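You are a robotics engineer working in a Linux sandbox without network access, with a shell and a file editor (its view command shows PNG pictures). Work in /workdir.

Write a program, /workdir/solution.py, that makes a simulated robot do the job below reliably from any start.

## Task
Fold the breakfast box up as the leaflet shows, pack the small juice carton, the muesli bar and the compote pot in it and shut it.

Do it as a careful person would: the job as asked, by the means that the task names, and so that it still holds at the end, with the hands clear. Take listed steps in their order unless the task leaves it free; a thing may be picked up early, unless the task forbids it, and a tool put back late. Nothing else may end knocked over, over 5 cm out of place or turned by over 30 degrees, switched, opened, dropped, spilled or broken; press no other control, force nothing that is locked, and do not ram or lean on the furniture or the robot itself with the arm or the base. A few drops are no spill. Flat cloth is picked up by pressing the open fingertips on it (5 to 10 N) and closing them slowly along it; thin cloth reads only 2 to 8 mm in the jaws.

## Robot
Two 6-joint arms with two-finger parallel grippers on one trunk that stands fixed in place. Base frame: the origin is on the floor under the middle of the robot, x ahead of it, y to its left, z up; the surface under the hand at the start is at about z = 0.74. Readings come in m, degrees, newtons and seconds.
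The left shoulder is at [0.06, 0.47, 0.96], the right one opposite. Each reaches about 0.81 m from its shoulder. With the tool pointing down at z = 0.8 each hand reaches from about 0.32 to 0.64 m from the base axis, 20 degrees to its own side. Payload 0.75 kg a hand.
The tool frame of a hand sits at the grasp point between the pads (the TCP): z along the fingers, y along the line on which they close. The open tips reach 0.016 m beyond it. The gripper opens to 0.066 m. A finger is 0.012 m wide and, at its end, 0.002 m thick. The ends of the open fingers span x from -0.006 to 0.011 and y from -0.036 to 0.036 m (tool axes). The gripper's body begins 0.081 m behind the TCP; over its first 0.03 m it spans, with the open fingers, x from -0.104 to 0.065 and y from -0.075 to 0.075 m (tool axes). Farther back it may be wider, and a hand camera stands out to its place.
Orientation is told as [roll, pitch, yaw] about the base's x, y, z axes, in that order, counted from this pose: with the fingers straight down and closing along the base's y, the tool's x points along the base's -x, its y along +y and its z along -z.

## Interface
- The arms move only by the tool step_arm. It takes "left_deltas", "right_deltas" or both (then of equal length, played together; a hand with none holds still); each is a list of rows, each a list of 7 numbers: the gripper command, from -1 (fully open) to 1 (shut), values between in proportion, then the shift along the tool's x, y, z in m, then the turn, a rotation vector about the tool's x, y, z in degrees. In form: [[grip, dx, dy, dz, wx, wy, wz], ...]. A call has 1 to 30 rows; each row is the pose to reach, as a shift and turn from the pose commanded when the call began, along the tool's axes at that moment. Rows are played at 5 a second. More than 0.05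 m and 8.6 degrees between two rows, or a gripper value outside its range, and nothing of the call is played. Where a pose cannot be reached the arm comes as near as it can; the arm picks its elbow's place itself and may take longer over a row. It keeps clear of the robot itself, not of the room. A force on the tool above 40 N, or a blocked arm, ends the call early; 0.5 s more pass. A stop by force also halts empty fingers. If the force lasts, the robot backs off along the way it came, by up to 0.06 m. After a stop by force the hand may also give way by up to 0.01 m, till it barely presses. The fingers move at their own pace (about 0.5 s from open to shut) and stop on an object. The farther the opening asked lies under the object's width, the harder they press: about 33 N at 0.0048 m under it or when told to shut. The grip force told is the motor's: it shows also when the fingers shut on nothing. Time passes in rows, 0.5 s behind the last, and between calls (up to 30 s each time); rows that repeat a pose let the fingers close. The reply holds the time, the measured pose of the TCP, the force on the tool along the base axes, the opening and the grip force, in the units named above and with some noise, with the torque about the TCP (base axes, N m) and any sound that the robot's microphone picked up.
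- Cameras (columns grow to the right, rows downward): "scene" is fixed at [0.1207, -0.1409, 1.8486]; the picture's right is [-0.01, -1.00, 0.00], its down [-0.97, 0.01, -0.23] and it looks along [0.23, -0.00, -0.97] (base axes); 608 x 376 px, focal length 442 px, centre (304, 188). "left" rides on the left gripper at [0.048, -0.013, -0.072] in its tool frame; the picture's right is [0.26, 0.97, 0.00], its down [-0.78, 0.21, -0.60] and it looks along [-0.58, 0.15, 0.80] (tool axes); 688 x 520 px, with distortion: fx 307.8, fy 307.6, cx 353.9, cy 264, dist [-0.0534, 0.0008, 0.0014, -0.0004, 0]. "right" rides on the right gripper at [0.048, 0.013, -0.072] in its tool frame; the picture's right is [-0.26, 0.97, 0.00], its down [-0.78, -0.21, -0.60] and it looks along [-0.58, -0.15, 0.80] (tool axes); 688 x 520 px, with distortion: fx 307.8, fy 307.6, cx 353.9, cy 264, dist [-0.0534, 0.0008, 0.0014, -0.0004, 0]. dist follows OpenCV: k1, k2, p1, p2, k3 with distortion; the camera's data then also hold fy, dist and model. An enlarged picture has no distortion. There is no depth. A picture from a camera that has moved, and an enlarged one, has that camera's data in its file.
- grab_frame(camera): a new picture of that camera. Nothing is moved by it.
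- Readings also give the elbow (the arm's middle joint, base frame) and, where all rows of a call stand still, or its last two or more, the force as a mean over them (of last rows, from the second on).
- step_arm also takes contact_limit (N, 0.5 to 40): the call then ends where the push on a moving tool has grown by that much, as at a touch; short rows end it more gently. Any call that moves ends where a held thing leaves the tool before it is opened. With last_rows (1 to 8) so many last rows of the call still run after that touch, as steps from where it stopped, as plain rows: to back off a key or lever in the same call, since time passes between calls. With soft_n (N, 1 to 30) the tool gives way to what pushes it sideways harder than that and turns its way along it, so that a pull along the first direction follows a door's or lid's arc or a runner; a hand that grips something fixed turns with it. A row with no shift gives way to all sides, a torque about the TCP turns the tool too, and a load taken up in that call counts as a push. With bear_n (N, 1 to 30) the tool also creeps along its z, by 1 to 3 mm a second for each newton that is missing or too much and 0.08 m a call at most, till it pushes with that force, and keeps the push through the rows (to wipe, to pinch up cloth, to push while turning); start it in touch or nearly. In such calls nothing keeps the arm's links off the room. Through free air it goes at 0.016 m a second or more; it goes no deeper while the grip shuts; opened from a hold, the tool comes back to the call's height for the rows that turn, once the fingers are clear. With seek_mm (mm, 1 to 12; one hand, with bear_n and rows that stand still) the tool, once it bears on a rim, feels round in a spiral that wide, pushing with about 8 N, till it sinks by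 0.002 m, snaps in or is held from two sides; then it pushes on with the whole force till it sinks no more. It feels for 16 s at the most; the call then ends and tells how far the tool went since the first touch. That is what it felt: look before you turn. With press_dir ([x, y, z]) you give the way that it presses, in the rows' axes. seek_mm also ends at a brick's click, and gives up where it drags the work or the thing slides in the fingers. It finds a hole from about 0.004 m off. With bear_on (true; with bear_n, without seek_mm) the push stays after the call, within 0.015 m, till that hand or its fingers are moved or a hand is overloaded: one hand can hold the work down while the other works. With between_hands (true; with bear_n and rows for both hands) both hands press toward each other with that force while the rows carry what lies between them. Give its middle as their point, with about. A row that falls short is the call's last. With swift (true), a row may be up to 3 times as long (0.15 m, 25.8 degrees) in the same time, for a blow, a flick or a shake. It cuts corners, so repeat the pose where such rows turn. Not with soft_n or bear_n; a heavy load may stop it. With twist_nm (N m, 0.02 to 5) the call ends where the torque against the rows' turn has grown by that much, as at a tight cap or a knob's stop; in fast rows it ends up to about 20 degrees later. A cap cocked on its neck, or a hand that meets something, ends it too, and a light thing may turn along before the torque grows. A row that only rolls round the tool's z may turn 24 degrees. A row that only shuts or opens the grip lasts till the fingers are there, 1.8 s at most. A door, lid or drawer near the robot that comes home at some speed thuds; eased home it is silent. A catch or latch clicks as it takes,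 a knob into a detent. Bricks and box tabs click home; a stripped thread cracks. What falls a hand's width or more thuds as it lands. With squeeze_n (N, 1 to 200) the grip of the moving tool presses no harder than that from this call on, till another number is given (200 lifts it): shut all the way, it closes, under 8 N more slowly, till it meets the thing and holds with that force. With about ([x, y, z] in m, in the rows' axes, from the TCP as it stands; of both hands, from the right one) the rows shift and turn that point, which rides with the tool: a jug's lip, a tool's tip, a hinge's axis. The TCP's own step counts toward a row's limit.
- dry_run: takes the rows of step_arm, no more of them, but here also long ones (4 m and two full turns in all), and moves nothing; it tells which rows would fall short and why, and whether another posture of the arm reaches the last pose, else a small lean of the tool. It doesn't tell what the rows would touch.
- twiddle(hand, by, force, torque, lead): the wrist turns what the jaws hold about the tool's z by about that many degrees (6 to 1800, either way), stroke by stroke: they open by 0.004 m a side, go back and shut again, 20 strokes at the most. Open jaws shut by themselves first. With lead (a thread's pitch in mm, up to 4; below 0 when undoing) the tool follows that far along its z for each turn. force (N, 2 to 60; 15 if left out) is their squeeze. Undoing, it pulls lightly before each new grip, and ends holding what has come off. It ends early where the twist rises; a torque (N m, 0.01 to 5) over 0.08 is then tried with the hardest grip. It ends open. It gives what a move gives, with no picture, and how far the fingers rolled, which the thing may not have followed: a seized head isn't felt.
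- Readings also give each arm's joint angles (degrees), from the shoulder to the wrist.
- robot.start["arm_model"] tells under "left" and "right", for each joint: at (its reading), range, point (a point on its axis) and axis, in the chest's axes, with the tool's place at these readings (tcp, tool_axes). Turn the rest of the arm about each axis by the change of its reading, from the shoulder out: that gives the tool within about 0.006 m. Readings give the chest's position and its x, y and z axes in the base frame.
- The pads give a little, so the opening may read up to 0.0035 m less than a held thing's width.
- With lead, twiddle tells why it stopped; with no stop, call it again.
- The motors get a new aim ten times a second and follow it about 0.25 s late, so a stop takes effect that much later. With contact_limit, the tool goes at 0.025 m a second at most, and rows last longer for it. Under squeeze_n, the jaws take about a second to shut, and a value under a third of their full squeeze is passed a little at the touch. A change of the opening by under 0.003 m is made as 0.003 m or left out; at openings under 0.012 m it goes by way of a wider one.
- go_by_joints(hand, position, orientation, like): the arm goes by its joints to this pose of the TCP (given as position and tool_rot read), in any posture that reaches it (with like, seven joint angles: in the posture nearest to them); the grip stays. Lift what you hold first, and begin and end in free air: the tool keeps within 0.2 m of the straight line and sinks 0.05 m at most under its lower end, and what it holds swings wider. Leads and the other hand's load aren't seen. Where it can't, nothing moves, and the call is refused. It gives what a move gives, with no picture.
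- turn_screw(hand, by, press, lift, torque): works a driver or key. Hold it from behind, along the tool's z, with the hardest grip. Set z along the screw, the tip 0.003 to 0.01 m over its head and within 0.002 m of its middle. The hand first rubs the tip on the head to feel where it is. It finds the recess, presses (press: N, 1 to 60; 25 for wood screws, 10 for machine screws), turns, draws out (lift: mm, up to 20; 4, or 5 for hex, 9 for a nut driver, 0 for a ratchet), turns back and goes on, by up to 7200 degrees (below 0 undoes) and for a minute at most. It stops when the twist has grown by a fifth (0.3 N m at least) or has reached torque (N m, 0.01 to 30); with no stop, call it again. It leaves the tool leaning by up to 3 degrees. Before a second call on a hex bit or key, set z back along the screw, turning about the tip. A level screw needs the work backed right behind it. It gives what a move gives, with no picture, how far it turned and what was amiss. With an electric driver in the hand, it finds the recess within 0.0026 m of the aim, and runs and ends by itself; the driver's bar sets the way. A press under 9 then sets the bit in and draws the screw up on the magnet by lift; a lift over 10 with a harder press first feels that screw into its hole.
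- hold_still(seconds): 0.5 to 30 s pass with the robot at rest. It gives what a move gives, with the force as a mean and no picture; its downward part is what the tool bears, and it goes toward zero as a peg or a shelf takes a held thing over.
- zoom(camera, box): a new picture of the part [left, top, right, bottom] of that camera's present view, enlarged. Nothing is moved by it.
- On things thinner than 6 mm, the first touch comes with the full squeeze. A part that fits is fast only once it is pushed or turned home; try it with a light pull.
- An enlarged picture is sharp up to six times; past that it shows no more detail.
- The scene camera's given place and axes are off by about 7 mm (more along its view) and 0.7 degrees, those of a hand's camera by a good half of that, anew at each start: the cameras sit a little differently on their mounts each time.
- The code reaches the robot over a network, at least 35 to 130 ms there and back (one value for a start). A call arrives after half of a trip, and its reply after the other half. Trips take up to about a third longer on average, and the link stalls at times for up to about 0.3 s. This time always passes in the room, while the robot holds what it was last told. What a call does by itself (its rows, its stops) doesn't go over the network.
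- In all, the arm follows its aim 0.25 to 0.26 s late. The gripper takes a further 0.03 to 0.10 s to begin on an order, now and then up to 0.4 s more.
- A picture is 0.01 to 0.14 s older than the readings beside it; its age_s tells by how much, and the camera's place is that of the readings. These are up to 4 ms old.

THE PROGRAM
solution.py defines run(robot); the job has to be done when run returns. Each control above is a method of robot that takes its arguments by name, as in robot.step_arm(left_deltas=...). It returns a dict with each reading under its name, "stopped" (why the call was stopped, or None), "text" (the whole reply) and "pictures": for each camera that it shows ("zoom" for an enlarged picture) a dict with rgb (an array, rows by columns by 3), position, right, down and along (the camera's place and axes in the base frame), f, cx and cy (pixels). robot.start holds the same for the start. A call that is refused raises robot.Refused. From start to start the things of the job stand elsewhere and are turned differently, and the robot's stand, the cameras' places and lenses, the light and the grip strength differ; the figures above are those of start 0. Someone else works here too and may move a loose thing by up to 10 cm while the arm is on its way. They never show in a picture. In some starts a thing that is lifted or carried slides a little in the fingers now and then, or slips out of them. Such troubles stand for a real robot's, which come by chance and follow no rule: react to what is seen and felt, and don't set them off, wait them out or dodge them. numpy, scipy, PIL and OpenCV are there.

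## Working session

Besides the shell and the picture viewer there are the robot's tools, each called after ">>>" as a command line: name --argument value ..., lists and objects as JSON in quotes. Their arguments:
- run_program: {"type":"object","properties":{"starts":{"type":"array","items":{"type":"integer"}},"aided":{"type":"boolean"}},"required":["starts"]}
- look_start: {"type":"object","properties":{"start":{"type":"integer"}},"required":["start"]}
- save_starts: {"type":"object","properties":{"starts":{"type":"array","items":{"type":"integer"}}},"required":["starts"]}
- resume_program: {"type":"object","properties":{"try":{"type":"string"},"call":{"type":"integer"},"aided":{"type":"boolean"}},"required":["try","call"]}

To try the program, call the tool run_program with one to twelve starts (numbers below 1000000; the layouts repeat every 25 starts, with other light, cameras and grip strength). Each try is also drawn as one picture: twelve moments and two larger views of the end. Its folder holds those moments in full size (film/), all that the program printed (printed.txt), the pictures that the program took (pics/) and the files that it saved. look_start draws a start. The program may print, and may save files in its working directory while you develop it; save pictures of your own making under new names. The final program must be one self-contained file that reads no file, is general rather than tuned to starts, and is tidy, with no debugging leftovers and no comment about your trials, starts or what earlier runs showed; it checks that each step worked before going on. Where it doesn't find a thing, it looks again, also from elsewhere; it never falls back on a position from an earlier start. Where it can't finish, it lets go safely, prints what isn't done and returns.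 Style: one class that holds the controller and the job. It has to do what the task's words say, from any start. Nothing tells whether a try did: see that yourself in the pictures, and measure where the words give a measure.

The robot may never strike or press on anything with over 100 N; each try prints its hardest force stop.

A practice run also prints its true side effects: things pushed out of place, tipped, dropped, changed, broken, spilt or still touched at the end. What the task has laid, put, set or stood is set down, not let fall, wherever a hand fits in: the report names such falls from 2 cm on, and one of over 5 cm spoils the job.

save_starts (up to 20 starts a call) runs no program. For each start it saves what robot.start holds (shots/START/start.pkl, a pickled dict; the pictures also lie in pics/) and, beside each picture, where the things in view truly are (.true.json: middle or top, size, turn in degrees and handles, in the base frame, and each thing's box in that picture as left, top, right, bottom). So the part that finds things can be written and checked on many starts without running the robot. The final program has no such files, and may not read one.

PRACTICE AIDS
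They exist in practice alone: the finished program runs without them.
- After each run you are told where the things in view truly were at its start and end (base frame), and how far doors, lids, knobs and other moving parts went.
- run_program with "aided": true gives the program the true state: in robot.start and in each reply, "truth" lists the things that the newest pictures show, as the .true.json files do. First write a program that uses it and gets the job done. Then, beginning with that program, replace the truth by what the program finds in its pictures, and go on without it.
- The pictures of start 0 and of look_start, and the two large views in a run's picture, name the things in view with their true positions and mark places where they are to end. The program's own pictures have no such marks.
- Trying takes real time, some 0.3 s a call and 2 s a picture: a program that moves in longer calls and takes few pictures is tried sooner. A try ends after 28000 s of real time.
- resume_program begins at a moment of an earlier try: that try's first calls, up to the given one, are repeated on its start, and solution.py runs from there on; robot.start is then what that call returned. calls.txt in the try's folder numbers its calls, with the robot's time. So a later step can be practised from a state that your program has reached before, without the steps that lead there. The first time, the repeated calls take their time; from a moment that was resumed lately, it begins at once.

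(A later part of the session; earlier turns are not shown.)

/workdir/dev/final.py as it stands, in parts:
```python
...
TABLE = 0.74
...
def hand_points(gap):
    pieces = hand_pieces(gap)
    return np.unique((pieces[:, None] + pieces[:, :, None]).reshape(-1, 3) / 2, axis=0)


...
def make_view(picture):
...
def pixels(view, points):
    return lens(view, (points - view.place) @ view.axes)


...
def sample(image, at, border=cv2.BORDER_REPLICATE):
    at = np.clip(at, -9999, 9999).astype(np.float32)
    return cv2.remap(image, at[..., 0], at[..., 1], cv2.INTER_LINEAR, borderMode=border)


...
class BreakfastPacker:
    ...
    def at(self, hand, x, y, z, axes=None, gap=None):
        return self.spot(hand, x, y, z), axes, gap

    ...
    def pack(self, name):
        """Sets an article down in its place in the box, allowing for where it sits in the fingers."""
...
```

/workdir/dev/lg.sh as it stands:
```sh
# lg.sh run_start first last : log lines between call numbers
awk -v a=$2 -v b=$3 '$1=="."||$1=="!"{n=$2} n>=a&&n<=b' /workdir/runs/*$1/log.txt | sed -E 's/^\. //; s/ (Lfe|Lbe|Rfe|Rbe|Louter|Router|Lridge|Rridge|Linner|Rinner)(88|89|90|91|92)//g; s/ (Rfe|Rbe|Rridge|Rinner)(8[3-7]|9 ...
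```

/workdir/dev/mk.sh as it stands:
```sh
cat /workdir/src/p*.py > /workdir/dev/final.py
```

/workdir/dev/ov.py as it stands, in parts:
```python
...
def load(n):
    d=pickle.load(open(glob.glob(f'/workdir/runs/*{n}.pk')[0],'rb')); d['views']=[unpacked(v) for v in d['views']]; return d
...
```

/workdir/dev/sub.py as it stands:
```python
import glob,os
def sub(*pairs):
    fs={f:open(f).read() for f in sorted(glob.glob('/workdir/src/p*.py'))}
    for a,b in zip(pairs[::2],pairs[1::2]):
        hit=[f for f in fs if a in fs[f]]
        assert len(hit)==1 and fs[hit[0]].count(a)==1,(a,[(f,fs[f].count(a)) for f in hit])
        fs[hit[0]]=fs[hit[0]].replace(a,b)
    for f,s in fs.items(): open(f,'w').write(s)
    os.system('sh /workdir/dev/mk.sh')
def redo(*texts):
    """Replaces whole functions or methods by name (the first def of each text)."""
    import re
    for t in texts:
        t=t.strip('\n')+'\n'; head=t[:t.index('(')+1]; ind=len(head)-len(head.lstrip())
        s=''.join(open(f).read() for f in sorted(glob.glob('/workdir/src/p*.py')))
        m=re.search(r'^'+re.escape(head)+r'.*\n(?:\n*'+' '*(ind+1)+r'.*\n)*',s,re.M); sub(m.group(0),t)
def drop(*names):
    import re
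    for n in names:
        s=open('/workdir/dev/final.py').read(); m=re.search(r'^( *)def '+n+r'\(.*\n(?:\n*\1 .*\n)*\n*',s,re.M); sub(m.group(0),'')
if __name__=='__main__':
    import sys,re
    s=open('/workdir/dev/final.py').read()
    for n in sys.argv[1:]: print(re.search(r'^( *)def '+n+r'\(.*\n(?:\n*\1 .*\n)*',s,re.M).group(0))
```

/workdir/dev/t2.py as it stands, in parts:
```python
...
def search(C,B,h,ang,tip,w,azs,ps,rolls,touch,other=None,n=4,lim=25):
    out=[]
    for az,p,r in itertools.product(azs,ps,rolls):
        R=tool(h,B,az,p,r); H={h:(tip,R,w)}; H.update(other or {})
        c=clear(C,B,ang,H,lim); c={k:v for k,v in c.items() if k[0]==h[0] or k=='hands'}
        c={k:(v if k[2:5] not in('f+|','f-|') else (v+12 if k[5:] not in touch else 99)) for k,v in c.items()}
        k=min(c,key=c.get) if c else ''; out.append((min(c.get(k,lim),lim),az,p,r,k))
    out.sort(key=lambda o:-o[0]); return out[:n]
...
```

View /workdir/runs/076_start29/film.png

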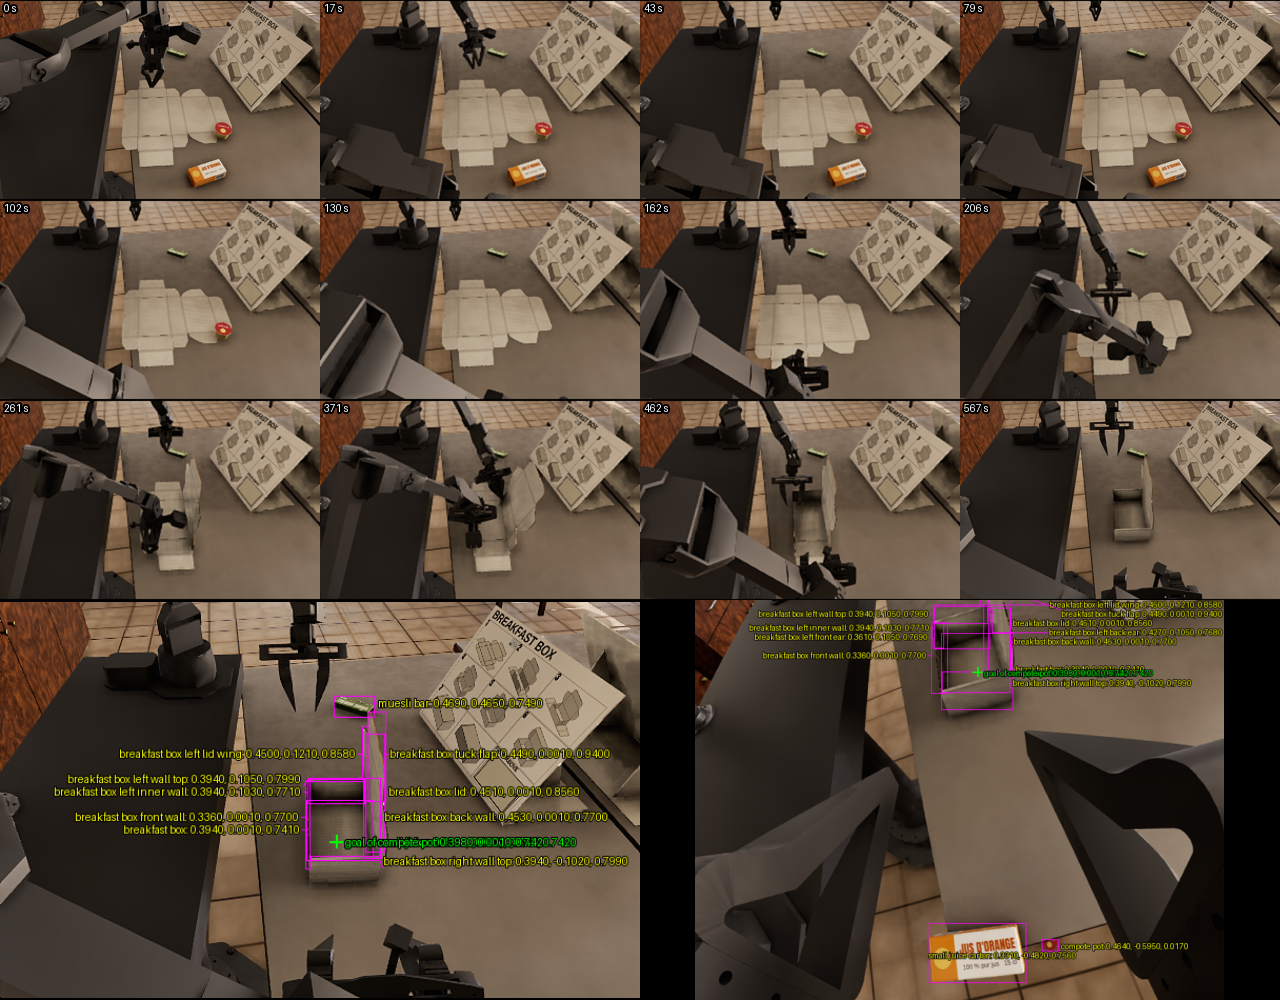

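```bash
cd /workdir/dev && cat ../src/p2_vision.py | sed -n 1,75p; python sub.py find_article find_leaflet leaflet_points
```

```text
# ---------------------------------------------------------------------------------------------------- pictures

DIRECTIONS = 12


def make_view(picture):
    left, _, right = np.linalg.svd(np.array([picture["right"], picture["down"], picture["along"]], float).T)
    rgb = np.asarray(picture["rgb"], np.float32)
    gray = np.log(cv2.GaussianBlur(rgb.mean(2), (0, 0), 0.8) + 8)
    return SimpleNamespace(rgb=rgb, gray=gray, grain=np.median(np.abs(np.gradient(gray, axis=1))[gray >= np.median(gray)]),
                           place=np.array(picture["position"], float), axes=left @ right, dist=picture.get("dist"),
                           focal=np.array([picture["f"], picture.get("fy", picture["f"])]),
                           centre=np.array([picture["cx"], picture["cy"]]) - 0.5,
                           free=np.ones(rgb.shape[:2], np.uint8), maps={})


def lens(view, points):
    """Pixels of points given in the camera's frame; what lies behind the camera falls outside the picture."""
    depth = np.maximum(points[..., 2], 1e-3)
    x, y = points[..., 0] / depth, points[..., 1] / depth
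    if view.dist is not None:
        k1, k2, p1, p2, k3 = view.dist
        x, y = np.clip(x, -2, 2), np.clip(y, -2, 2)
        r = np.minimum(x * x + y * y, 4)
        x, y = x * k + 2 * p1 * x * y + p2 * (r + 2 * x * x), y * k + p1 * (r + 2 * y * y) + 2 * p2 * x * y
    return np.stack([x, y], -1) * view.focal + view.centre


def pixels(view, points):
    return lens(view, (points - view.place) @ view.axes)


def frame_around(view, points):
    """The part of the picture (left, top, right, bottom) that holds these points with some room around them."""
    at, size = pixels(view, points), np.array(view.gray.shape[::-1])
    half = size / 2 * min(((np.ptp(at, axis=0) + 36) / size).max(), 1)
    middle = np.clip((at.min(0) + at.max(0)) / 2, half, size - half)
    return np.r_[middle - half, middle + half].astype(int).tolist()


def sample(image, at, border=cv2.BORDER_REPLICATE):
    at = np.clip(at, -9999, 9999).astype(np.float32)
    return cv2.remap(image, at[..., 0], at[..., 1], cv2.INTER_LINEAR, borderMode=border)


def is_free(view, at):
    return sample(view.free, at, cv2.BORDER_CONSTANT) > 0


def hide(view, pieces, margin):
    """Marks what these convex bodies cover, and the picture's rim, as not to be used."""
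    covered = np.zeros_like(view.free)
    covered[[0, -1]] = covered[:, [0, -1]] = 1
    share = np.linspace(0, 0.5, 4)[:, None, None, None]
    for corners in pieces:
        points = ((corners[:, None] * share + corners * (1 - share)).reshape(-1, 3) - view.place) @ view.axes
        points = points[points[:, 2] > 0.012]
        if len(points) > 2:
            hull = cv2.convexHull(np.clip(lens(view, points), -9999, 9999).astype(np.int32))
            cv2.fillConvexPoly(covered, hull, 1)
            cv2.polylines(covered, [hull], True, 1, 2 * margin)
    view.free[cv2.dilate(covered, np.ones((5, 5), np.uint8)) > 0] = 0


def edge_maps(view, reach):
    """For each direction, how much more than around it a pixel has an edge within reach (pixels)."""
    if 0 not in view.maps:
        gx, gy = (cv2.Sobel(view.gray, cv2.CV_32F, 1 - k, k) / 8 for k in (0, 1))
        thin = cv2.Canny((gx * 4000).astype(np.int16), (gy * 4000).astype(np.int16), 28, 56, L2gradient=True) > 0
        power = gx * gx + gy * gy
        strength, heading = thin * view.free * power / (power + 0.025 ** 2), angle_of(gy, -gx)
        view.maps[0] = [strength * np.clip(1.8 - np.abs((heading - k * 180 / DIRECTIONS + 90) % 180 - 90) / 12, 0, 1)
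                        for k in range(DIRECTIONS)]
    if reach not in view.maps:
def find_article(view, name, low, high, cell):
    """The best match for an article with its middle between these corners, on a grid of this many mm."""
    height, rim = GOODS[name][2], int(110 / cell)
    xs, ys = (np.arange(-rim, (b - a) * 1000 / cell + rim) * cell / 1000 + a for a, b in zip(low, high))
    at = plane_pixels(view, xs, ys, TABLE + height / 1000)
    free = is_free(view, at).astype(np.float32)
    colour, red = sample(tint(view, name), at) * free, sample(view.rgb[..., 0], at) * free
    bright = np.clip(red / (cv2.dilate(cv2.blur(red, (int(15 / cell),) * 2), np.ones((rim, rim))) + 1) * 2.5 - 1, 0, 1)
    if name != "juice":
        disc = cv2.getStructuringElement(cv2.MORPH_ELLIPSE, (int(24 / cell) | 1,) * 2)
        colour = cv2.morphologyEx(colour, cv2.MORPH_CLOSE, disc)

    def match(yaw, middle):
        foot = (view.place[:2] - middle) * height / (view.place[2] - TABLE)
        coloured, lit, top = article_patterns(name, yaw, foot, cell)
        scores = cv2.filter2D(colour, -1, coloured)
        if name == "juice":
            scores *= 0.6 + 0.8 * cv2.filter2D(bright, -1, lit)
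        _, score, _, (column, row) = cv2.minMaxLoc(scores[rim:-rim, rim:-rim])
        shown = (cv2.getRectSubPix(free, top.shape, (column + rim, row + rim)) * top).sum()
        return SimpleNamespace(place=np.array([xs[column + rim], ys[row + rim]]), yaw=yaw, score=score, shown=shown)

    best = match(0, np.add(low, high) / 2)
    if name != "pot":
        for turns in (np.arange(0, 360, 20), np.arange(0, 360, 15), np.arange(-9, 10, 3), (-1.5, 0, 1.5)):
            best = max([match(best.yaw + angle, best.place) for angle in turns], key=lambda found: found.score)
    return best

def find_leaflet(view):
    """The place (mm) and heading of the leaflet's foot, found by its outline and its grid, or None."""
    shares = np.linspace(0.02, 0.98, 20)
    lines = ([(420 * share - 210, up, 1, 0) for up in (0, 92, 178, 263, 297) for share in shares]
             + [(across, 263 * share, 0, 1) for across in (-210, -68, 68, 210) for share in shares])
    across, up, rightward, upward = np.transpose(lines)

    def score(places, step):
        at = pixels(view, on_leaflet(places, across, up))
        along = pixels(view, on_leaflet(places, across + rightward, up + upward)) - at
        return edge_support(view, at, along, (step + 2) / 1000 / np.linalg.norm(view.place - [0.7, 0.1, 0.87])).mean(1)

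    place = search_place(score, np.array([620.0, 80, -90]), 200, 20)
    return place if score(place[None], 3)[0] > 0.22 else None

def leaflet_points(place):
    return on_leaflet(place[None], *np.mgrid[-210:211:15, 0:301:15].reshape(2, -1))[0]
```

```bash
cd /workdir/dev && python sub.py plane_pixels && cat > ortho.py <<'E'
import pickle,sys
from final import *
tiles=[]
c=0.006
xs=np.arange(1.15,0.05,-c); ys=np.arange(0.95,-0.95,-c)
for k in range(25):
    st=pickle.load(open(f'../shots/{k}/start.pkl','rb'))
    img=np.zeros((len(xs),len(ys),3),np.float32)
    for cam in ('scene',):
        v=make_view(st['pictures'][cam])
        P=np.stack(np.broadcast_arrays(xs[:,None],ys[None,:],TABLE),-1)
        img=sample(v.rgb,pixels(v,P),cv2.BORDER_CONSTANT)
    img=np.ascontiguousarray((255*(img/255)**0.7).astype(np.uint8))
    for y in (-0.6,-0.4,0.4,0.6): 
        u=int((0.95-y)/c); 
        for x in (0.2,0.4,0.6): cv2.circle(img,(u,int((1.15-x)/c)),1,(0,255,255),-1)
    cv2.putText(img,str(k),(3,15),0,0.5,(255,255,0))
    tiles.append(img)
tiles+= [tiles[0]*0]*3
M=np.vstack([np.hstack(tiles[r*4:r*4+4]) for r in range(7)])
cv2.imwrite('a.png',M[...,::-1])
E
python ortho.py
```

```text
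def plane_pixels(view, xs, ys, height):
    return pixels(view, np.stack(np.meshgrid(xs, ys, [height]), -1)[:, :, 0])
```

View /workdir/dev/a.png

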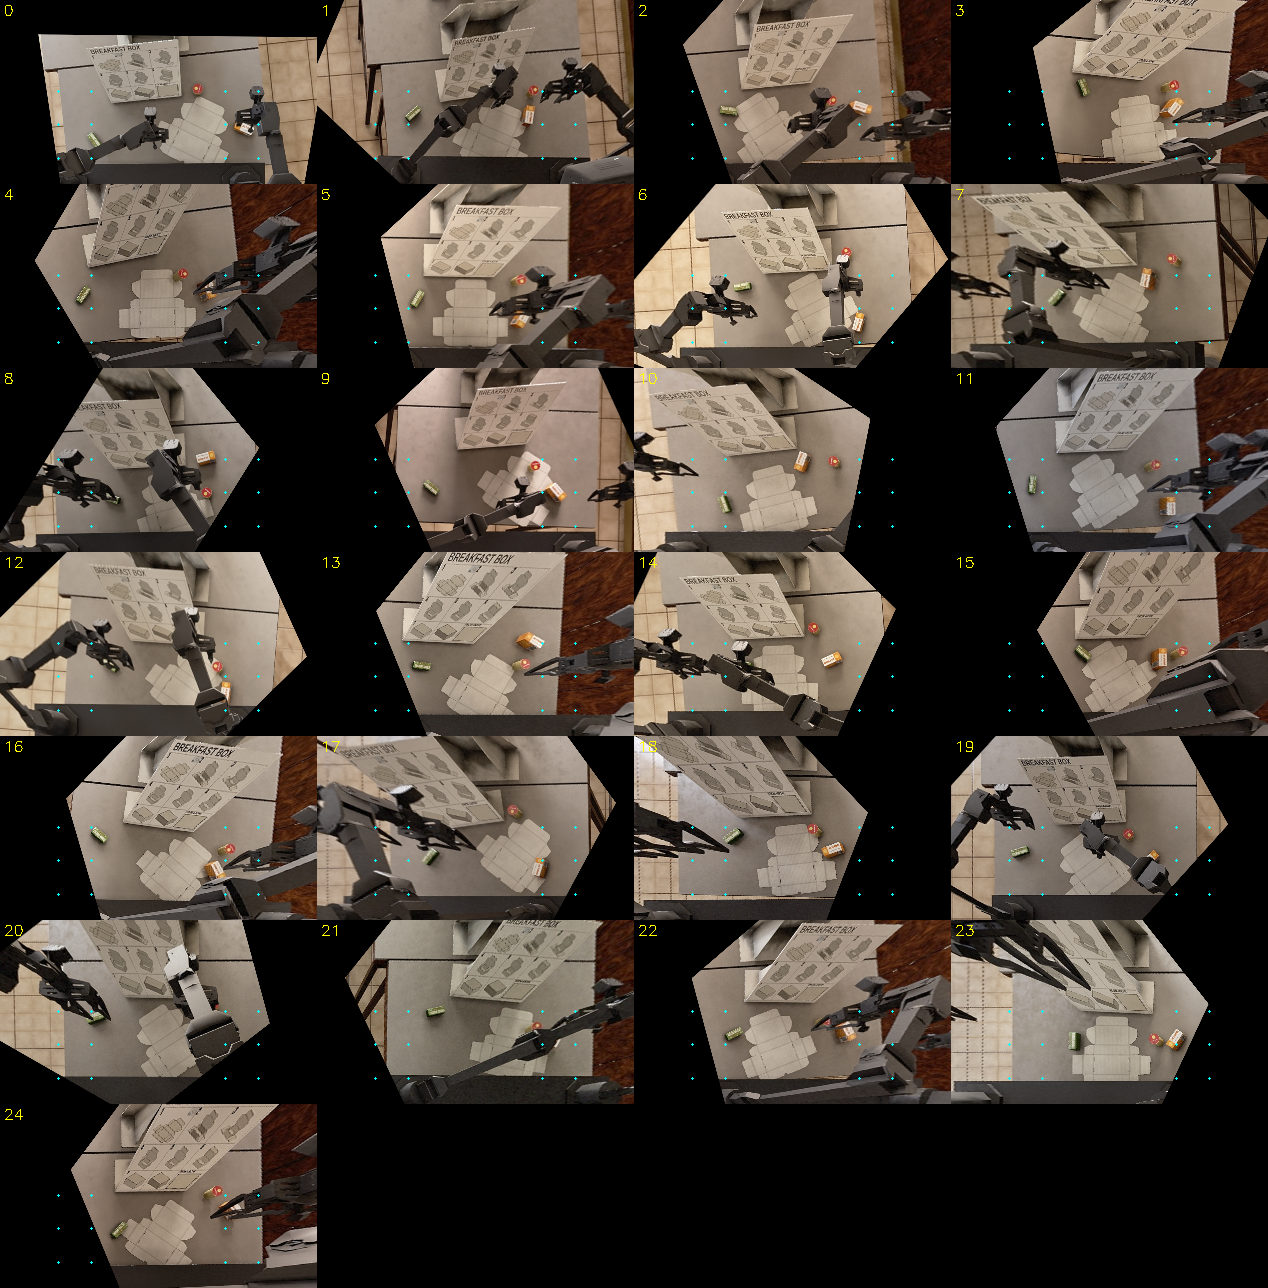

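```bash
cd /workdir/dev && python sub.py edge_support search_place arm_pieces hand_points clearance headroom article_points && cat > low.py <<'E'
import pickle,glob,re
from final import *
c=0.02; H=np.full((30,60),999.)
for d in glob.glob('../runs/07[36]*'):
    try: film=pickle.load(open(d+'/film.pk','rb'))[1]
    except: continue
    log=open(d+'/log.txt').read()
    a=re.search(r'#4 .*call (\d+)',log); b=re.search(r'# ?\d+ pack.*call (\d+)',log); e=re.search(r'#\d+ square.*call (\d+)',log)
    if not a: continue
    a=int(a[1]); b=int(b[1]) if b else 9999; e=int(e[1]) if e else 9999
    for k,T,hs,_ in film:
        if a<k<b or k>e:
            for h,(tip,ax,w) in hs.items():
                P=hand_points(w)@ax.T+tip
                i=np.clip(np.round((P[:,0]-0.2)/c).astype(int),0,29); j=np.clip(np.round((P[:,1]+0.6)/c).astype(int),0,59)
                np.minimum.at(H,(i,j),(P[:,2]-TABLE)*1000)
cols=list(range(55,41,-1))+list(range(18,4,-1))
print('    ',' '.join(f'{j*2-60:3d}' for j in cols))
for i in range(24,-1,-1): print(f'{20+2*i:3d} ',' '.join(f'{H[i,j]:3.0f}' if H[i,j]<100 else '  .' for j in cols))
E
python low.py; python - <<'E'
import json
for k in range(25):
    T={}
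    for c in('scene','left','right'):
        for t in json.load(open(f'/workdir/shots/{k}/pics/000_{c}.true.json'))['things']: T[t['name']]=t
    print(k,*[f"{n[-6:]} {T[n]['centre'][0]:.2f},{T[n]['centre'][1]:.2f},{T[n]['yaw']:.0f}" for n in ('breakfast box','small juice carton','compote pot','muesli bar') if n in T])
E
```

```text
def edge_support(view, at, along, slack):
    """How far the picture bears out edges at these pixels in these directions, within slack (radians)."""
    maps = edge_maps(view, min((3, 5, 9, 15, 25), key=lambda reach: abs(reach - 2 * slack * view.focal[0])))
    direction = np.round(angle_of(along[..., 0], along[..., 1]) * DIRECTIONS / 180).astype(int) % DIRECTIONS
    column, row = (np.clip(at[..., k] + 0.5, 0, maps.shape[2 - k] - 1).astype(int) for k in (0, 1))
    return maps[direction, row, column]

def search_place(score, state, shift, swing):
    """The place and heading within shift (mm) and swing of the state's that scores best, from coarse to fine."""
    step, seeds = min(max(shift / 6, 3.0), 14.0), [state]
    while True:
        moves = np.arange(-np.ceil(shift / step), np.ceil(shift / step) + 1) * step
        turns = np.arange(-np.ceil(swing / step * 3), np.ceil(swing / step * 3) + 1) * step / 3
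        grid = np.zeros((len(moves) ** 2, len(state)))
        grid[:, :2] = list(product(moves, moves))
        groups = [seed + grid + np.eye(len(state))[2] * angle for seed in seeds for angle in turns]
        if len(grid) < 200:
            groups = [np.vstack(groups[k:k + len(turns)]) for k in range(0, len(groups), len(turns))]
        scores = np.concatenate([score(group, step) for group in groups])
        states, seeds = np.vstack(groups), []
        if step <= 3:
            return states[scores.argmax()]
        for _ in range(10 if step > 8 else 3):
            seeds.append(states[scores.argmax()])
            scores[(np.abs(states - seeds[-1])[:, :3] * [1, 1, 3]).max(1) < 1.5 * step] = -np.inf
        shift, swing, step = step, step / 3, step / 2

def arm_pieces(hand, q):
    cube = np.array(list(product((-0.032, 0.032), repeat=3)))
    ends = (shoulder(hand) - 0.1 * UP, shoulder(hand), *arm(hand, q)[2:])
    return [np.r_[a + cube, b + cube] for a, b in zip(ends, ends[1:])]

def hand_points(gap):
    pieces = hand_pieces(gap)
    return np.unique((pieces[:, None] + pieces[:, :, None]).reshape(-1, 3) / 2, axis=0)

def clearance(tip, axes, gap, obstacles):
    """How far (mm) the hand keeps from these points, the plate and the table."""
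    pieces, points = hand_pieces(gap), (obstacles - tip) @ axes
    apart = np.maximum(pieces.min(1)[:, None] - points, points - pieces.max(1)[:, None]).max(2)
    room = min(headroom(tip, axes, gap), 1000 * (tip[2] - TABLE))
    return min(1000 * apart.min(), room) if room > 0 else room - 100

def headroom(tip, axes, gap):
    """How far (mm) the hand keeps from the robot's plate and, its fingertips aside, from the table."""
    pieces = hand_pieces(gap) @ axes.T + tip
    return 1000 * min(pieces[4:, :, 2].min() - TABLE - 0.003, (pieces - PLATE[-1])[..., ::2].max(2).min() - 0.003)

def article_points(name, article):
    shares = np.array(list(product(np.linspace(-0.5, 0.5, 9), np.linspace(-0.5, 0.5, 5), (0.5, 1))))
    if name == "pot":
        shares[:, :2] = unit(shares[:, :2]) * np.abs(shares[:, :2]).max(1, keepdims=True)
    return shares * GOODS[name] @ about(2, article.yaw).T / 1000 + np.r_[article.place, TABLE]

      50  48  46  44  42  40  38  36  34  32  30  28  26  24 -24 -26 -28 -30 -32 -34 -36 -38 -40 -42 -44 -46 -48 -50
 68    .   .   .   .   .   .   .   .   .   .   .   .   .   .   .   .   .   .   .   .   .   .   .   .   .   .   .   .
 66    .   .   .   .   .   .   .   .   .   .   .   .   .   .   .   .   .   .   .   .   .   .   .   .   .   .   .   .
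 64    .   .   .   .   .   .   .   .   .   .   .   .   .   .   .   .   .   .   .   .   .   .   .   .   .   .   .   .
 62    .   .   .   .   .   .   .   .   .   .   .   .   .   .   .   .   .   .   .   .   .   .   .   .   .   .   .   .
 60    .   .   .   .   .   .   .   .   .   .   .   .  98  76   .  93  98   .   .   .   .   .   .   .   .   .   .   .
 58    .   .   .   .   .   .   .   .   .   .   .   .  66  61  96  73  63  69   .   .   .   .   .   .   .   .   .   .
 56    .   .   .   .   .   .   .   .  91  81  87  69  63  56  63  70  58  69   .   .   .   .   .   .   .   .   .   .
 54    .   .   .   .   .   .   .   .  65  78  80  78  81  52  46  45  56  56  67   .   .   .   .   .   .   .   .   .
 52    .   .   .   .   .   .   .  41  26  11  29  44  40  36  46  44  43  59  74  83   .   .   .   .   .   .   .   .
 50    .   .   .   .   .   .   .  40  10  11  31  26  38  34  36  39  50  47  12  12  29   .   .   .   .   .   .   .
 48    .   .   .   .   .   .   .  40  10  11  28  27  38  34  27  39  18  27  12  12  28   .   .   .   .   .   .   .
 46    .   .   .   .   .   .   .  40  10  11  29  40  37  34  24  37  17  27  12  13  28  44   .   .   .   .   .   .
 44    .   .   .   .  93  90   .  53  38  23  41  52  55  46  21  31  18  17  12  13  43  57   .   .   .   .   .   .
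 42    .   .   .   . 100  88  91  53  38  23  30  49  54  30  22  33  17  19  12  27  42  69  87  99   .   .   .   .
 40    .   .   .   .  93  89  68  35  25  14  20  16  13  29  20  12  14  21  12  25  34  59  78  99   .   .   .   .
 38    .   .   .   .  93  77  58  34  25  11  20  13   7   3   3   6  12  19  13  25  34  59  78  91   .   .   .   .
 36    .   .   .   .   .  77  58  34  25  11  20  13   7   3   3   6  12  21  13  25  34  60  78  90   .   .   .   .
 34    .   .   .   .   .  77  59  34  25  12  22  16   8   6  22  11  17  24  11  12  28  68  90  90   .   .   .   .
 32    .   .   .   .   .   .  90  24   9   9  30  49  37  28  21  19  18  28  11  10  28   .  89   .   .   .   .   .
 30    .   .   .   .   .   .  90  24   9   9  30  50  37  33  19  18  16  36  11  10  28   .  90  90   .   .   .   .
 28    .   .   .   .   .   .   .  24  10   9  30  61  37  33  17  16  16  35  11  10  28   .   .   .   .   .   .   .
 26    .   .   .   .   .   .   .  40  11  11  30  61  37  34  36  37  27  36  93   .   .   .   .   .   .   .   .   .
 24    .   .   .   .   .   .   .   .   .   .  80   .   .   .  46  57  53  69   .   .   .   .   .   .   .   .   .   .
 22    .   .   .   .   .   .   .   .   .   .  86  68  68  98  56  69  70  88   .   .   .   .   .   .   .   .   .   .
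 20    .   .   .   .   .   .   .   .   .   .  87  78  69  99   .   .   .   .   .   .   .   .   .   .   .   .   .   .
0 st box 0.29,-0.20,-116 carton 0.38,-0.51,-114 te pot 0.61,-0.24,164 li bar 0.32,0.36,-145
1 st box 0.26,-0.08,-113 carton 0.45,-0.30,171 te pot 0.60,-0.32,18 li bar 0.47,0.39,132
2 st box 0.32,0.11,-57 carton 0.49,-0.40,71 te pot 0.54,-0.21,0 li bar 0.49,0.38,-97
3 st box 0.29,-0.18,-82 carton 0.50,-0.34,143 te pot 0.63,-0.33,-154 li bar 0.63,0.17,22
4 st box 0.34,0.02,-89 carton 0.49,-0.24,17 te pot 0.57,-0.09,-17 li bar 0.47,0.47,146
5 st box 0.30,0.03,-90 carton 0.35,-0.25,-28 te pot 0.57,-0.23,-72 li bar 0.46,0.35,-30
6 st box 0.35,-0.15,-63 carton 0.34,-0.39,165 te pot 0.74,-0.32,107 li bar 0.55,0.32,-81
7 st box 0.32,-0.03,-117 carton 0.56,-0.27,167 te pot 0.67,-0.43,-180 li bar 0.46,0.27,-42
8 st box 0.27,-0.10,-74 carton 0.61,-0.30,104 te pot 0.40,-0.30,-133 li bar 0.39,0.27,-109
9 st box 0.39,-0.21,-123 carton 0.41,-0.45,42 te pot 0.57,-0.32,-83 li bar 0.45,0.28,50
10 st box 0.28,0.07,-76 carton 0.58,-0.08,-20 te pot 0.58,-0.27,-10 li bar 0.33,0.38,-160
11 st box 0.37,0.01,-58 carton 0.33,-0.32,-178 te pot 0.57,-0.23,-2 li bar 0.46,0.47,-7
12 st box 0.28,-0.14,-125 carton 0.28,-0.41,172 te pot 0.42,-0.36,168 li bar 0.43,0.27,-119
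13 st box 0.25,-0.01,-120 carton 0.60,-0.29,-121 te pot 0.46,-0.23,115 li bar 0.46,0.34,82
14 st box 0.29,0.06,-88 carton 0.49,-0.26,114 te pot 0.67,-0.16,39 li bar 0.46,0.27,77
15 st box 0.34,-0.07,-60 carton 0.49,-0.28,179 te pot 0.53,-0.40,-110 li bar 0.54,0.16,47
16 st box 0.30,-0.07,-130 carton 0.35,-0.31,31 te pot 0.48,-0.38,-147 li bar 0.56,0.36,50
17 st box 0.40,-0.20,-127 carton 0.36,-0.40,166 te pot 0.70,-0.24,-100 li bar 0.43,0.27,-38
18 st box 0.32,-0.05,-84 carton 0.45,-0.27,-70 te pot 0.56,-0.17,177 li bar 0.54,0.30,127
19 st box 0.30,0.04,-53 carton 0.40,-0.26,134 te pot 0.55,-0.13,-51 li bar 0.45,0.52,108
20 st box 0.35,-0.12,-57 carton 0.50,-0.35,98 te pot 0.60,-0.34,-93 li bar 0.54,0.35,-70
21 st box 0.32,-0.17,-100 carton 0.42,-0.41,152 te pot 0.48,-0.29,70 li bar 0.58,0.27,102
22 st box 0.32,0.07,-69 carton 0.46,-0.31,28 te pot 0.52,-0.17,175 li bar 0.46,0.35,-63
23 st box 0.29,-0.02,-90 carton 0.42,-0.41,-33 te pot 0.42,-0.30,109 li bar 0.42,0.18,179
24 st box 0.28,0.02,-125 carton 0.49,-0.40,34 te pot 0.59,-0.29,12 li bar 0.39,0.25,-44
```

```bash
cd /workdir && sh dev/lg.sh 076_start31 57 140 | cut -c1-160 | head -40; grep -n "LEAST_\|JOINT_RANGE =" src/p1*; sh dev/lg.sh 076_start34 137 236 | cut -c1-170; sh dev/lg.sh 076_start30 84 104 | cut -c1-170;  sh dev/lg.sh 076_start33 95 135 | cut -c1-170
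```

```text
A 7 right juice 0.89 (335,-387) ('err', '(0,-2)', 0, 0.74, 0)
A 8 right juice 0.79 (335,-387) ('err', '(0,-2)', 0, 0.74, 0)
67 pick_up:18 R(199,-120,47)e(0,0,-1)F(1,2,6)w66/0
68 pick_up:20 R(198,-121,18)e(-1,-1,0)F(1,3,4)w66/0
69 pick_up:22grip R(198,-122,16)e(-1,-2,-2)F(0,-3,4)w44/8
71 pick_up:26 R(199,-122,17)e(0,-2,-1)F(-1,-2,-9)w44/9
72 pick_up:26 R(199,-120,28)e(0,0,0)F(1,6,-9)w44/9
73 pick_up:26 R(199,-121,63)e(0,-1,-1)F(0,-1,-10)w44/9
74 park:12 R(281,-165,64)e(0,0,0)F(4,8,-6)w44/9
75 park:13 R(280,-166,25)e(0,-1,-1)F(2,3,3)w44/9
76 park:15 R(279,-166,16)e(-1,-1,-2)F(-1,-2,3)w44/9
77 let_go:1 R(280,-165,17)e(1,1,0)F(3,5,-3)w44/9
78 let_go:2grip R(278,-166,16)e(-1,1,-1)F(2,6,-4)w66/0
79 let_go:4 R(278,-166,95)e(0,0,-1)F(0,-1,-8)w66/0
A 9 right pot 0.94 (742,-324) ('err', '(-1,-7)', '', 0.74, 0)
A 10 right pot 0.26 (740,-321) ('err', '(-3,-4)', '', 0.74, 0)
86 pick_up:18 R(313,256,52)e(0,-1,2)F(-3,-16,4)w66/0
87 pick_up:20 R(318,279,25)e(0,-1,3)F(-5,-21,4)w66/0
88 settle:9 R(319,280,26)e(0,1,4)F(-3,-17,4)w66/0
89 settle:9 R(318,280,23)e(0,1,1)F(-3,-11,4)w66/0
90 pick_up:22grip R(318,281,23)e(-1,1,1)F(-1,-3,1)w55/8
92 pick_up:26 R(318,281,23)e(-1,1,1)F(-1,-4,1)w55/8
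93 pick_up:26 R(317,277,22)e(-2,-2,-10)F(1,8,-6)w56/9
94 pick_up:26 R(317,280,61)e(-1,1,-7)F(5,22,-8)w55/9
X RuntimeError a pose is beyond the right arm's joints ['clear_goods:1172', 'park:1155', 'play:786']
95 let_go:1 L(-619,206,190)e(0,1,2)F(3,7,2)w66/0
96 let_go:2grip L(-619,206,189)e(0,0,1)F(0,4,2)w66/0
97 let_go:4 L(-619,205,261)e(0,-1,2)F(0,1,-5)w66/0
98 withdraw:8 L(-620,205,287)e(0,0,1)F(2,2,-5)w66/0
99 withdraw:4 R(318,278,133)e(1,-1,-7)F(3,10,-7)w55/9
100 park:12 R(281,-164,141)e(1,1,1)F(4,7,-2)w55/9
101 withdraw:4 R(280,-166,220)e(-1,-1,-1)F(0,2,-8)w55/10
102 park:12 R(280,-167,220)e(0,-2,-2)F(2,7,-3)w55/9
103 withdraw:4 R(279,-168,300)e(-1,-1,0)F(1,2,-7)w55/9
104 park:12 R(282,-166,296)e(1,-1,-4)F(-3,-5,-4)w55/9
105 withdraw:4 R(283,-167,371)e(1,-1,-4)F(-2,-4,-8)w55/9
106 park:12 R(281,-167,376)e(0,-2,0)F(2,1,-2)w55/9
107 withdraw:4 R(283,-167,451)e(3,0,-5)F(-3,-3,-8)w55/9
108 park:12 R(281,-165,454)e(1,0,-2)F(-1,-5,-8)w55/9
109 withdraw:4 R(284,-164,529)e(2,1,-4)F(-3,-4,-11)w55/9
25:JOINT_RANGE = np.array([[-175, 175], [-104, 70], [14, 176], [-175, 175], [-105, 126], [-175, 175]])
26:LEAST_BEND = 14  # a straighter wrist has to spin to follow a path
27:LEAST_REACH = 0.17  # with the wrist nearer to the shoulder, forces are read far too high
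139 pry_ear:5 R(128,82,34)e(-1,0,2)F(8,-8,2)w66/0
140 pry_ear:6 R(129,81,9)e(0,-1,1)F(-1,1,4)w66/0
141 pry_ear:8 R(130,80,3)e(1,-2,0)F(10,-8,24)w65/0
142 pry_ear:9grip R(130,81,3)e(1,-1,0)F(6,-5,23)w57/20
143 pry_ear:13 R(125,81,21)e(1,0,-1)F(-11,8,17)w52/8 Rbe40
144 pry_ear:14 R(124,83,25)e(1,2,3)F(20,-13,6)w65/0 x349 y-3 Rbe15
145 pry_ear:15 R(128,81,59)e(-1,-1,-1)F(-22,14,-6)w66/0
O 13 (346,-4,-97) Rbe15 share 0.47 u2.6 err (2,1,0) BAD Rbe-8
#4 fold_wall back try 1 call 149 t 222
O 14 (346,-4,-97) Rbe15 share 0.48 u2.2 err (2,2,0) ?back
154 take_ear:10 R(161,89,38)e(1,-1,-1)F(5,-8,5)w24/0
155 take_ear:11 R(160,89,13)e(0,-1,-1)F(4,-6,5)w24/0
156 pin:2 L(2,3,46)e(2,-2,0)F(-6,-8,3) front0
157 pin:3 L(1,4,12)e(1,-1,1)F(-4,-5,5)
158 pin:5 L(-1,3,4)e(-1,-2,-2)F(-2,-1,22)
159 take_ear:16 R(120,92,26)e(3,-1,-3)F(2,0,-8)w24/0 Rbe38
160 take_ear:17grip R(121,95,26)e(4,2,-3)F(2,1,-2)w2.3/11 back4 Rbe49
161 fold_wall:12 R(134,61,36)e(3,4,0)F(-4,7,-8)w3/11 back70 Rbe19
162 fold_wall:14grip R(134,61,35)e(3,3,-1)F(-3,6,-9)w1.5/28 back75 lid-4 Rbe16
163 fold_wall:17 L(-2,3,13)e(-1,-2,-1)F(6,8,-8) back77 lid-2
164 fold_wall:18 L(-120,-17,93)e(0,-2,-2)F(5,8,-5)
165 fold_wall:21 R(132,56,36)e(0,-2,0)F(3,-10,5)w0.8/28 x386 y1 yaw-88
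167 fold_wall:23 R(129,37,31)e(0,2,2)F(-2,5,1)w1.1/28 x389 y4 yaw-90 back145 lid-0 Rbe-23
O 15 (386,3,-89) back145 Lbe-7 Rbe-22 share 0.47 u0.3 err (3,1,-1)
171 fold_wall:35 L(-139,35,64)e(1,-2,0)F(-4,-8,3) x383 y2 yaw-87 Lbe-11
172 fold_wall:36 L(-80,36,44)e(0,-1,1)F(-6,-9,3)
173 fold_wall:37 L(-80,26,28)e(0,0,0)F(0,2,4) Lbe-13
174 fold_wall:38 L(-83,23,18)e(-3,1,-5)F(2,2,26) R(132,38,32)e(0,3,3)F(-5,9,-6)w1.1/28 back149 Lbe-19 Rbe-29
175 fold_wall:40 L(-81,35,42)e(-1,-1,-1)F(2,1,-7) R(133,36,29)e(-1,-1,0)F(3,-7,6)w0.8/28 x373 y0 yaw-83 back145 Lbe-17 Rbe-20
176 fold_wall:42 L(-200,-11,70)e(0,-1,0)F(4,8,-6)
177 fold_wall:43 R(135,67,35)e(0,3,5)F(3,-5,8)w0.8/28 x409 y10 yaw-93 Lbe-6 Rbe4 Router2 Rridge4
178 let_go:1 R(135,67,35)e(0,0,0)F(1,-6,4)w0.8/28
179 let_go:2grip R(135,67,35)e(0,0,0)F(3,-7,4)w24/0 y8 Rridge1
180 let_go:4 R(175,61,72)e(0,1,0)F(-4,9,-8)w24/0
O 16 (408,7,-93) front4 back86 Lbe-6 Rbe3 share 0.42 u0.9 err (2,6,0) BAD y+6 ?back
#5 fold_wall front try 0 call 185 t 277
187 pry_ear:5 R(131,-83,32)e(1,-1,0)F(9,-6,3)w66/0 front1
188 pry_ear:6 R(129,-82,9)e(0,0,2)F(-2,2,4)w66/0
189 pry_ear:8 R(130,-83,3)e(1,-1,1)F(6,-3,23)w65/0
190 pry_ear:9grip R(130,-82,3)e(1,0,1)F(10,-5,26)w62/28
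191 pry_ear:13 R(126,-81,22)e(3,1,-3)F(13,-5,17)w52/8 y12 Rfe42
192 pry_ear:14 R(121,-81,29)e(-3,1,5)F(8,-4,0)w65/0 y20 back85 Rfe16
193 pry_ear:15 R(125,-81,63)e(0,1,-1)F(-19,9,-6)w65/0
O 17 (408,19,-92) front3 back85 Lbe-6 Rfe14 Rbe3 share 0.46 u1.1 err (2,2,0) ?Rfe
198 take_ear:10 R(161,-92,38)e(1,-2,-1)F(-1,3,4)w24/0
199 take_ear:11 R(160,-92,13)e(0,-2,-1)F(4,-4,6)w24/0
201 pin:2 L(1,-5,45)e(1,0,1)F(-2,-2,4)
202 pin:3 L(0,-4,10)e(0,1,1)F(-4,-5,4)
203 pin:5 L(-1,-6,1)e(-1,-1,-2)F(-4,-2,22)
! 204 stopped in row 4 (right hand): the force on the tool passed its limit at 48 N (the readings are from after the stop); the commanded pose is now the measured one
204 take_ear:16STOP L(-1,-6,2)e(0,0,0)F(-4,-3,3) R(159,-89,13)e(0,0,0)F(-3,4,0)w24/0
X RuntimeError stopped in row 4 (right hand): the force on the tool passed its limit at 48 N (the readings are from ['fold_wall:1326', 'take_ear:1311', 'move:818']
205 let_go:1 R(159,-88,13)e(0,1,0)F(1,-1,-8)w24/0
206 let_go:2grip R(155,-88,19)e(-4,1,6)F(1,0,-2)w40/0
207 let_go:4 R(204,-97,71)e(-1,1,5)F(-4,6,-9)w40/0
208 withdraw:8 R(203,-94,102)e(-1,2,6)F(2,-1,-6)w40/0
209 let_go:1 L(-1,-5,2)e(1,1,1)F(1,2,-6) x411
210 let_go:2grip L(1,-4,6)e(2,2,5)F(0,1,-4)w16/0 y24
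211 let_go:4 L(-31,-7,77)e(0,3,8)F(8,8,-6)w16/0
212 withdraw:8 L(-30,-5,111)e(1,2,9)F(2,1,-6)w16/0
#5 fold_wall front try 1 call 214 t 340
O 18 (408,23,-92) back84 Lbe-6 Rfe15 Rbe3 share 0.48 u1.1 err (2,2,0) ?front ?Rfe
220 take_ear:10 R(161,-90,38)e(1,0,-1)F(-1,2,3)w24/0
221 take_ear:11 R(161,-89,13)e(1,1,-1)F(4,-3,5)w24/0
223 pin:2 L(0,-7,43)e(0,-2,-1)F(-2,-4,2)
224 pin:3 L(0,-4,9)e(0,1,0)F(-5,-8,4)
225 pin:5 L(-2,-5,1)e(-2,0,-2)F(-4,-2,23)
! 226 stopped in row 4 (right hand): the force on the tool passed its limit at 48 N (the readings are from after the stop); the commanded pose is now the measured one
226 take_ear:16STOP L(-2,-5,2)e(0,0,0)F(-3,-3,3) R(156,-86,13)e(0,0,0)F(-2,2,1)w24/0
X RuntimeError stopped in row 4 (right hand): the force on the tool passed its limit at 48 N (the readings are from ['fold_wall:1326', 'take_ear:1311', 'move:818']
227 let_go:1 R(155,-86,14)e(-1,0,1)F(-2,0,-9)w24/0
228 let_go:2grip R(151,-86,19)e(-5,0,6)F(-1,-1,-2)w40/0
229 let_go:4 R(201,-92,71)e(-1,4,5)F(-4,6,-9)w40/0
230 withdraw:8 R(201,-89,101)e(0,3,4)F(2,-1,-8)w40/0
231 let_go:1 L(0,-4,4)e(2,1,2)F(8,9,-8)
232 let_go:2grip L(0,-3,7)e(3,3,5)F(8,9,-6)w16/0
233 let_go:4 L(-30,-5,77)e(2,3,8)F(8,8,-5)w16/0
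234 withdraw:8 L(-28,-2,111)e(2,3,10)F(0,0,-6)w16/0
#5 fold_wall front try 2 call 236 t 386
84 settle:9 R(285,49,46)e(1,-2,-2)F(-1,0,-5)w66/0
85 settle:9 R(284,49,47)e(0,-2,-1)F(0,1,-6)w66/0
86 settle:9 R(283,53,49)e(-1,2,1)F(-2,3,-5)w66/0
87 pick_up:20 R(282,56,21)e(-1,5,3)F(-2,3,5)w66/0
88 settle:9 R(285,52,19)e(1,1,1)F(-4,5,0)w66/0
89 settle:9 R(284,52,19)e(1,0,1)F(5,-7,2)w66/0
90 pick_up:22grip R(284,51,19)e(0,0,1)F(4,-7,3)w45/9
92 pick_up:26 R(284,51,19)e(0,0,1)F(4,-5,2)w45/9
93 pick_up:26 R(285,49,26)e(1,-2,-2)F(-1,2,-9)w45/9
! 94 stopped in row 3 (right hand): the held thing left the tool; the commanded pose is now the measured one
94 pick_up:26STOP L(-385,44,90)e(0,0,0)F(-1,-1,-2)w66/0 R(285,50,64)e(0,0,0)F(0,0,0)w29/0
X RuntimeError stopped in row 3 (right hand): the held thing left the tool; the commanded pose is now the measured  ['clear_goods:1172', 'pick_up:1133', 'move:818']
95 let_go:1 L(-385,44,90)e(0,0,0)F(1,0,-5)w66/0
96 let_go:2grip L(-385,44,90)e(0,0,0)F(0,1,-4)w66/0
97 let_go:4 L(-385,48,165)e(0,4,5)F(-1,0,-6)w66/0
98 withdraw:8 L(-385,51,194)e(0,3,4)F(1,0,-6)w66/0
99 let_go:1 R(285,50,64)e(0,0,0)F(-1,1,-4)
100 let_go:2grip R(284,50,64)e(0,0,0)F(0,-1,0)w16/0
101 let_go:4 R(283,53,139)e(-1,4,4)F(1,0,-8)w16/0
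102 withdraw:8 R(281,55,170)e(-2,2,7)F(0,-1,-8)w16/0
#2 clear_goods  try 1 call 104 t 134
O 9 (296,31,-90)  share 0.57 u0.2 err (0,0,0)
A 10 left bar 0.95 (384,267) ('err', '(-4,-2)', 0, 0.74, 0)
100 pick_up:18 L(-329,216,33)e(-1,1,0)F(1,1,4)w66/0
101 pick_up:20 L(-328,215,4)e(-1,-1,0)F(2,2,4)w66/0
102 pick_up:22grip L(-328,214,2)e(-1,-1,-2)F(1,1,2)w38/8
104 pick_up:26 L(-329,213,2)e(-2,-2,-2)F(-2,-2,-7)w38/8
105 pick_up:26 L(-327,215,14)e(0,-1,0)F(0,1,-9)w39/0
X RuntimeError the bar is not in the hand ['clear_goods:1172', 'pick_up:1135']
106 let_go:1 R(411,81,95)e(0,0,0)F(-2,-2,-4)w66/0
107 let_go:2grip R(411,81,95)e(0,0,0)F(0,-2,-2)w66/0
108 let_go:4 R(411,80,165)e(0,-1,0)F(1,2,-6)w66/0
109 withdraw:8 R(410,78,190)e(-1,-2,0)F(-1,2,-6)w66/0
110 withdraw:4 L(-328,215,92)e(-1,1,-2)F(1,0,-7)w38/8
111 park:12 L(-489,205,94)e(1,0,0)F(5,9,-3)w38/8
112 park:13 L(-490,206,12)e(0,1,0)F(0,1,11)w38/9
113 park:15 L(-490,205,4)e(0,0,0)F(-1,-1,11)w38/9
114 let_go:1 L(-490,205,4)e(0,0,0)F(1,3,0)w38/8
115 let_go:2grip L(-489,205,4)e(1,0,0)F(2,2,-1)w66/0
116 let_go:4 L(-490,203,84)e(-1,-1,0)F(1,0,-7)w66/0
#2 clear_goods  try 1 call 118 t 166
O 11 (266,-107,-74)  share 0.55 u0.3 err (0,0,0)
#3 align_blank  try 0 call 121 t 166
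O 12 (266,-107,-74)  share 0.56 u0.3 err (0,0,0)
126 pin:2 L(-133,30,46)e(2,0,1)F(-9,-3,3)
127 pin:3 L(-133,31,14)e(2,1,2)F(-2,0,4)
128 settle:9 L(-134,28,14)e(1,-2,2)F(4,0,0)
129 settle:9 L(-136,30,12)e(-1,0,0)F(0,0,3)
130 pin:5 L(-136,31,4)e(-1,1,-1)F(-6,-2,17)
131 pin:2 R(136,29,45)e(1,-1,-2)F(0,2,2)
132 pin:3 R(135,29,11)e(0,-1,-1)F(1,-4,6)
133 pin:5 R(136,27,4)e(1,-3,-2)F(4,-8,19)
134 align_blank:18 L(-217,102,5)e(-2,-4,-1)F(8,2,6) R(51,30,4)e(8,3,-3)F(8,-4,14) x282 y-13 yaw-88
135 align_blank:20 L(-218,102,5)e(-1,1,0)F(8,6,-4) R(51,30,4)e(-1,0,0)F(0,-1,6)
```

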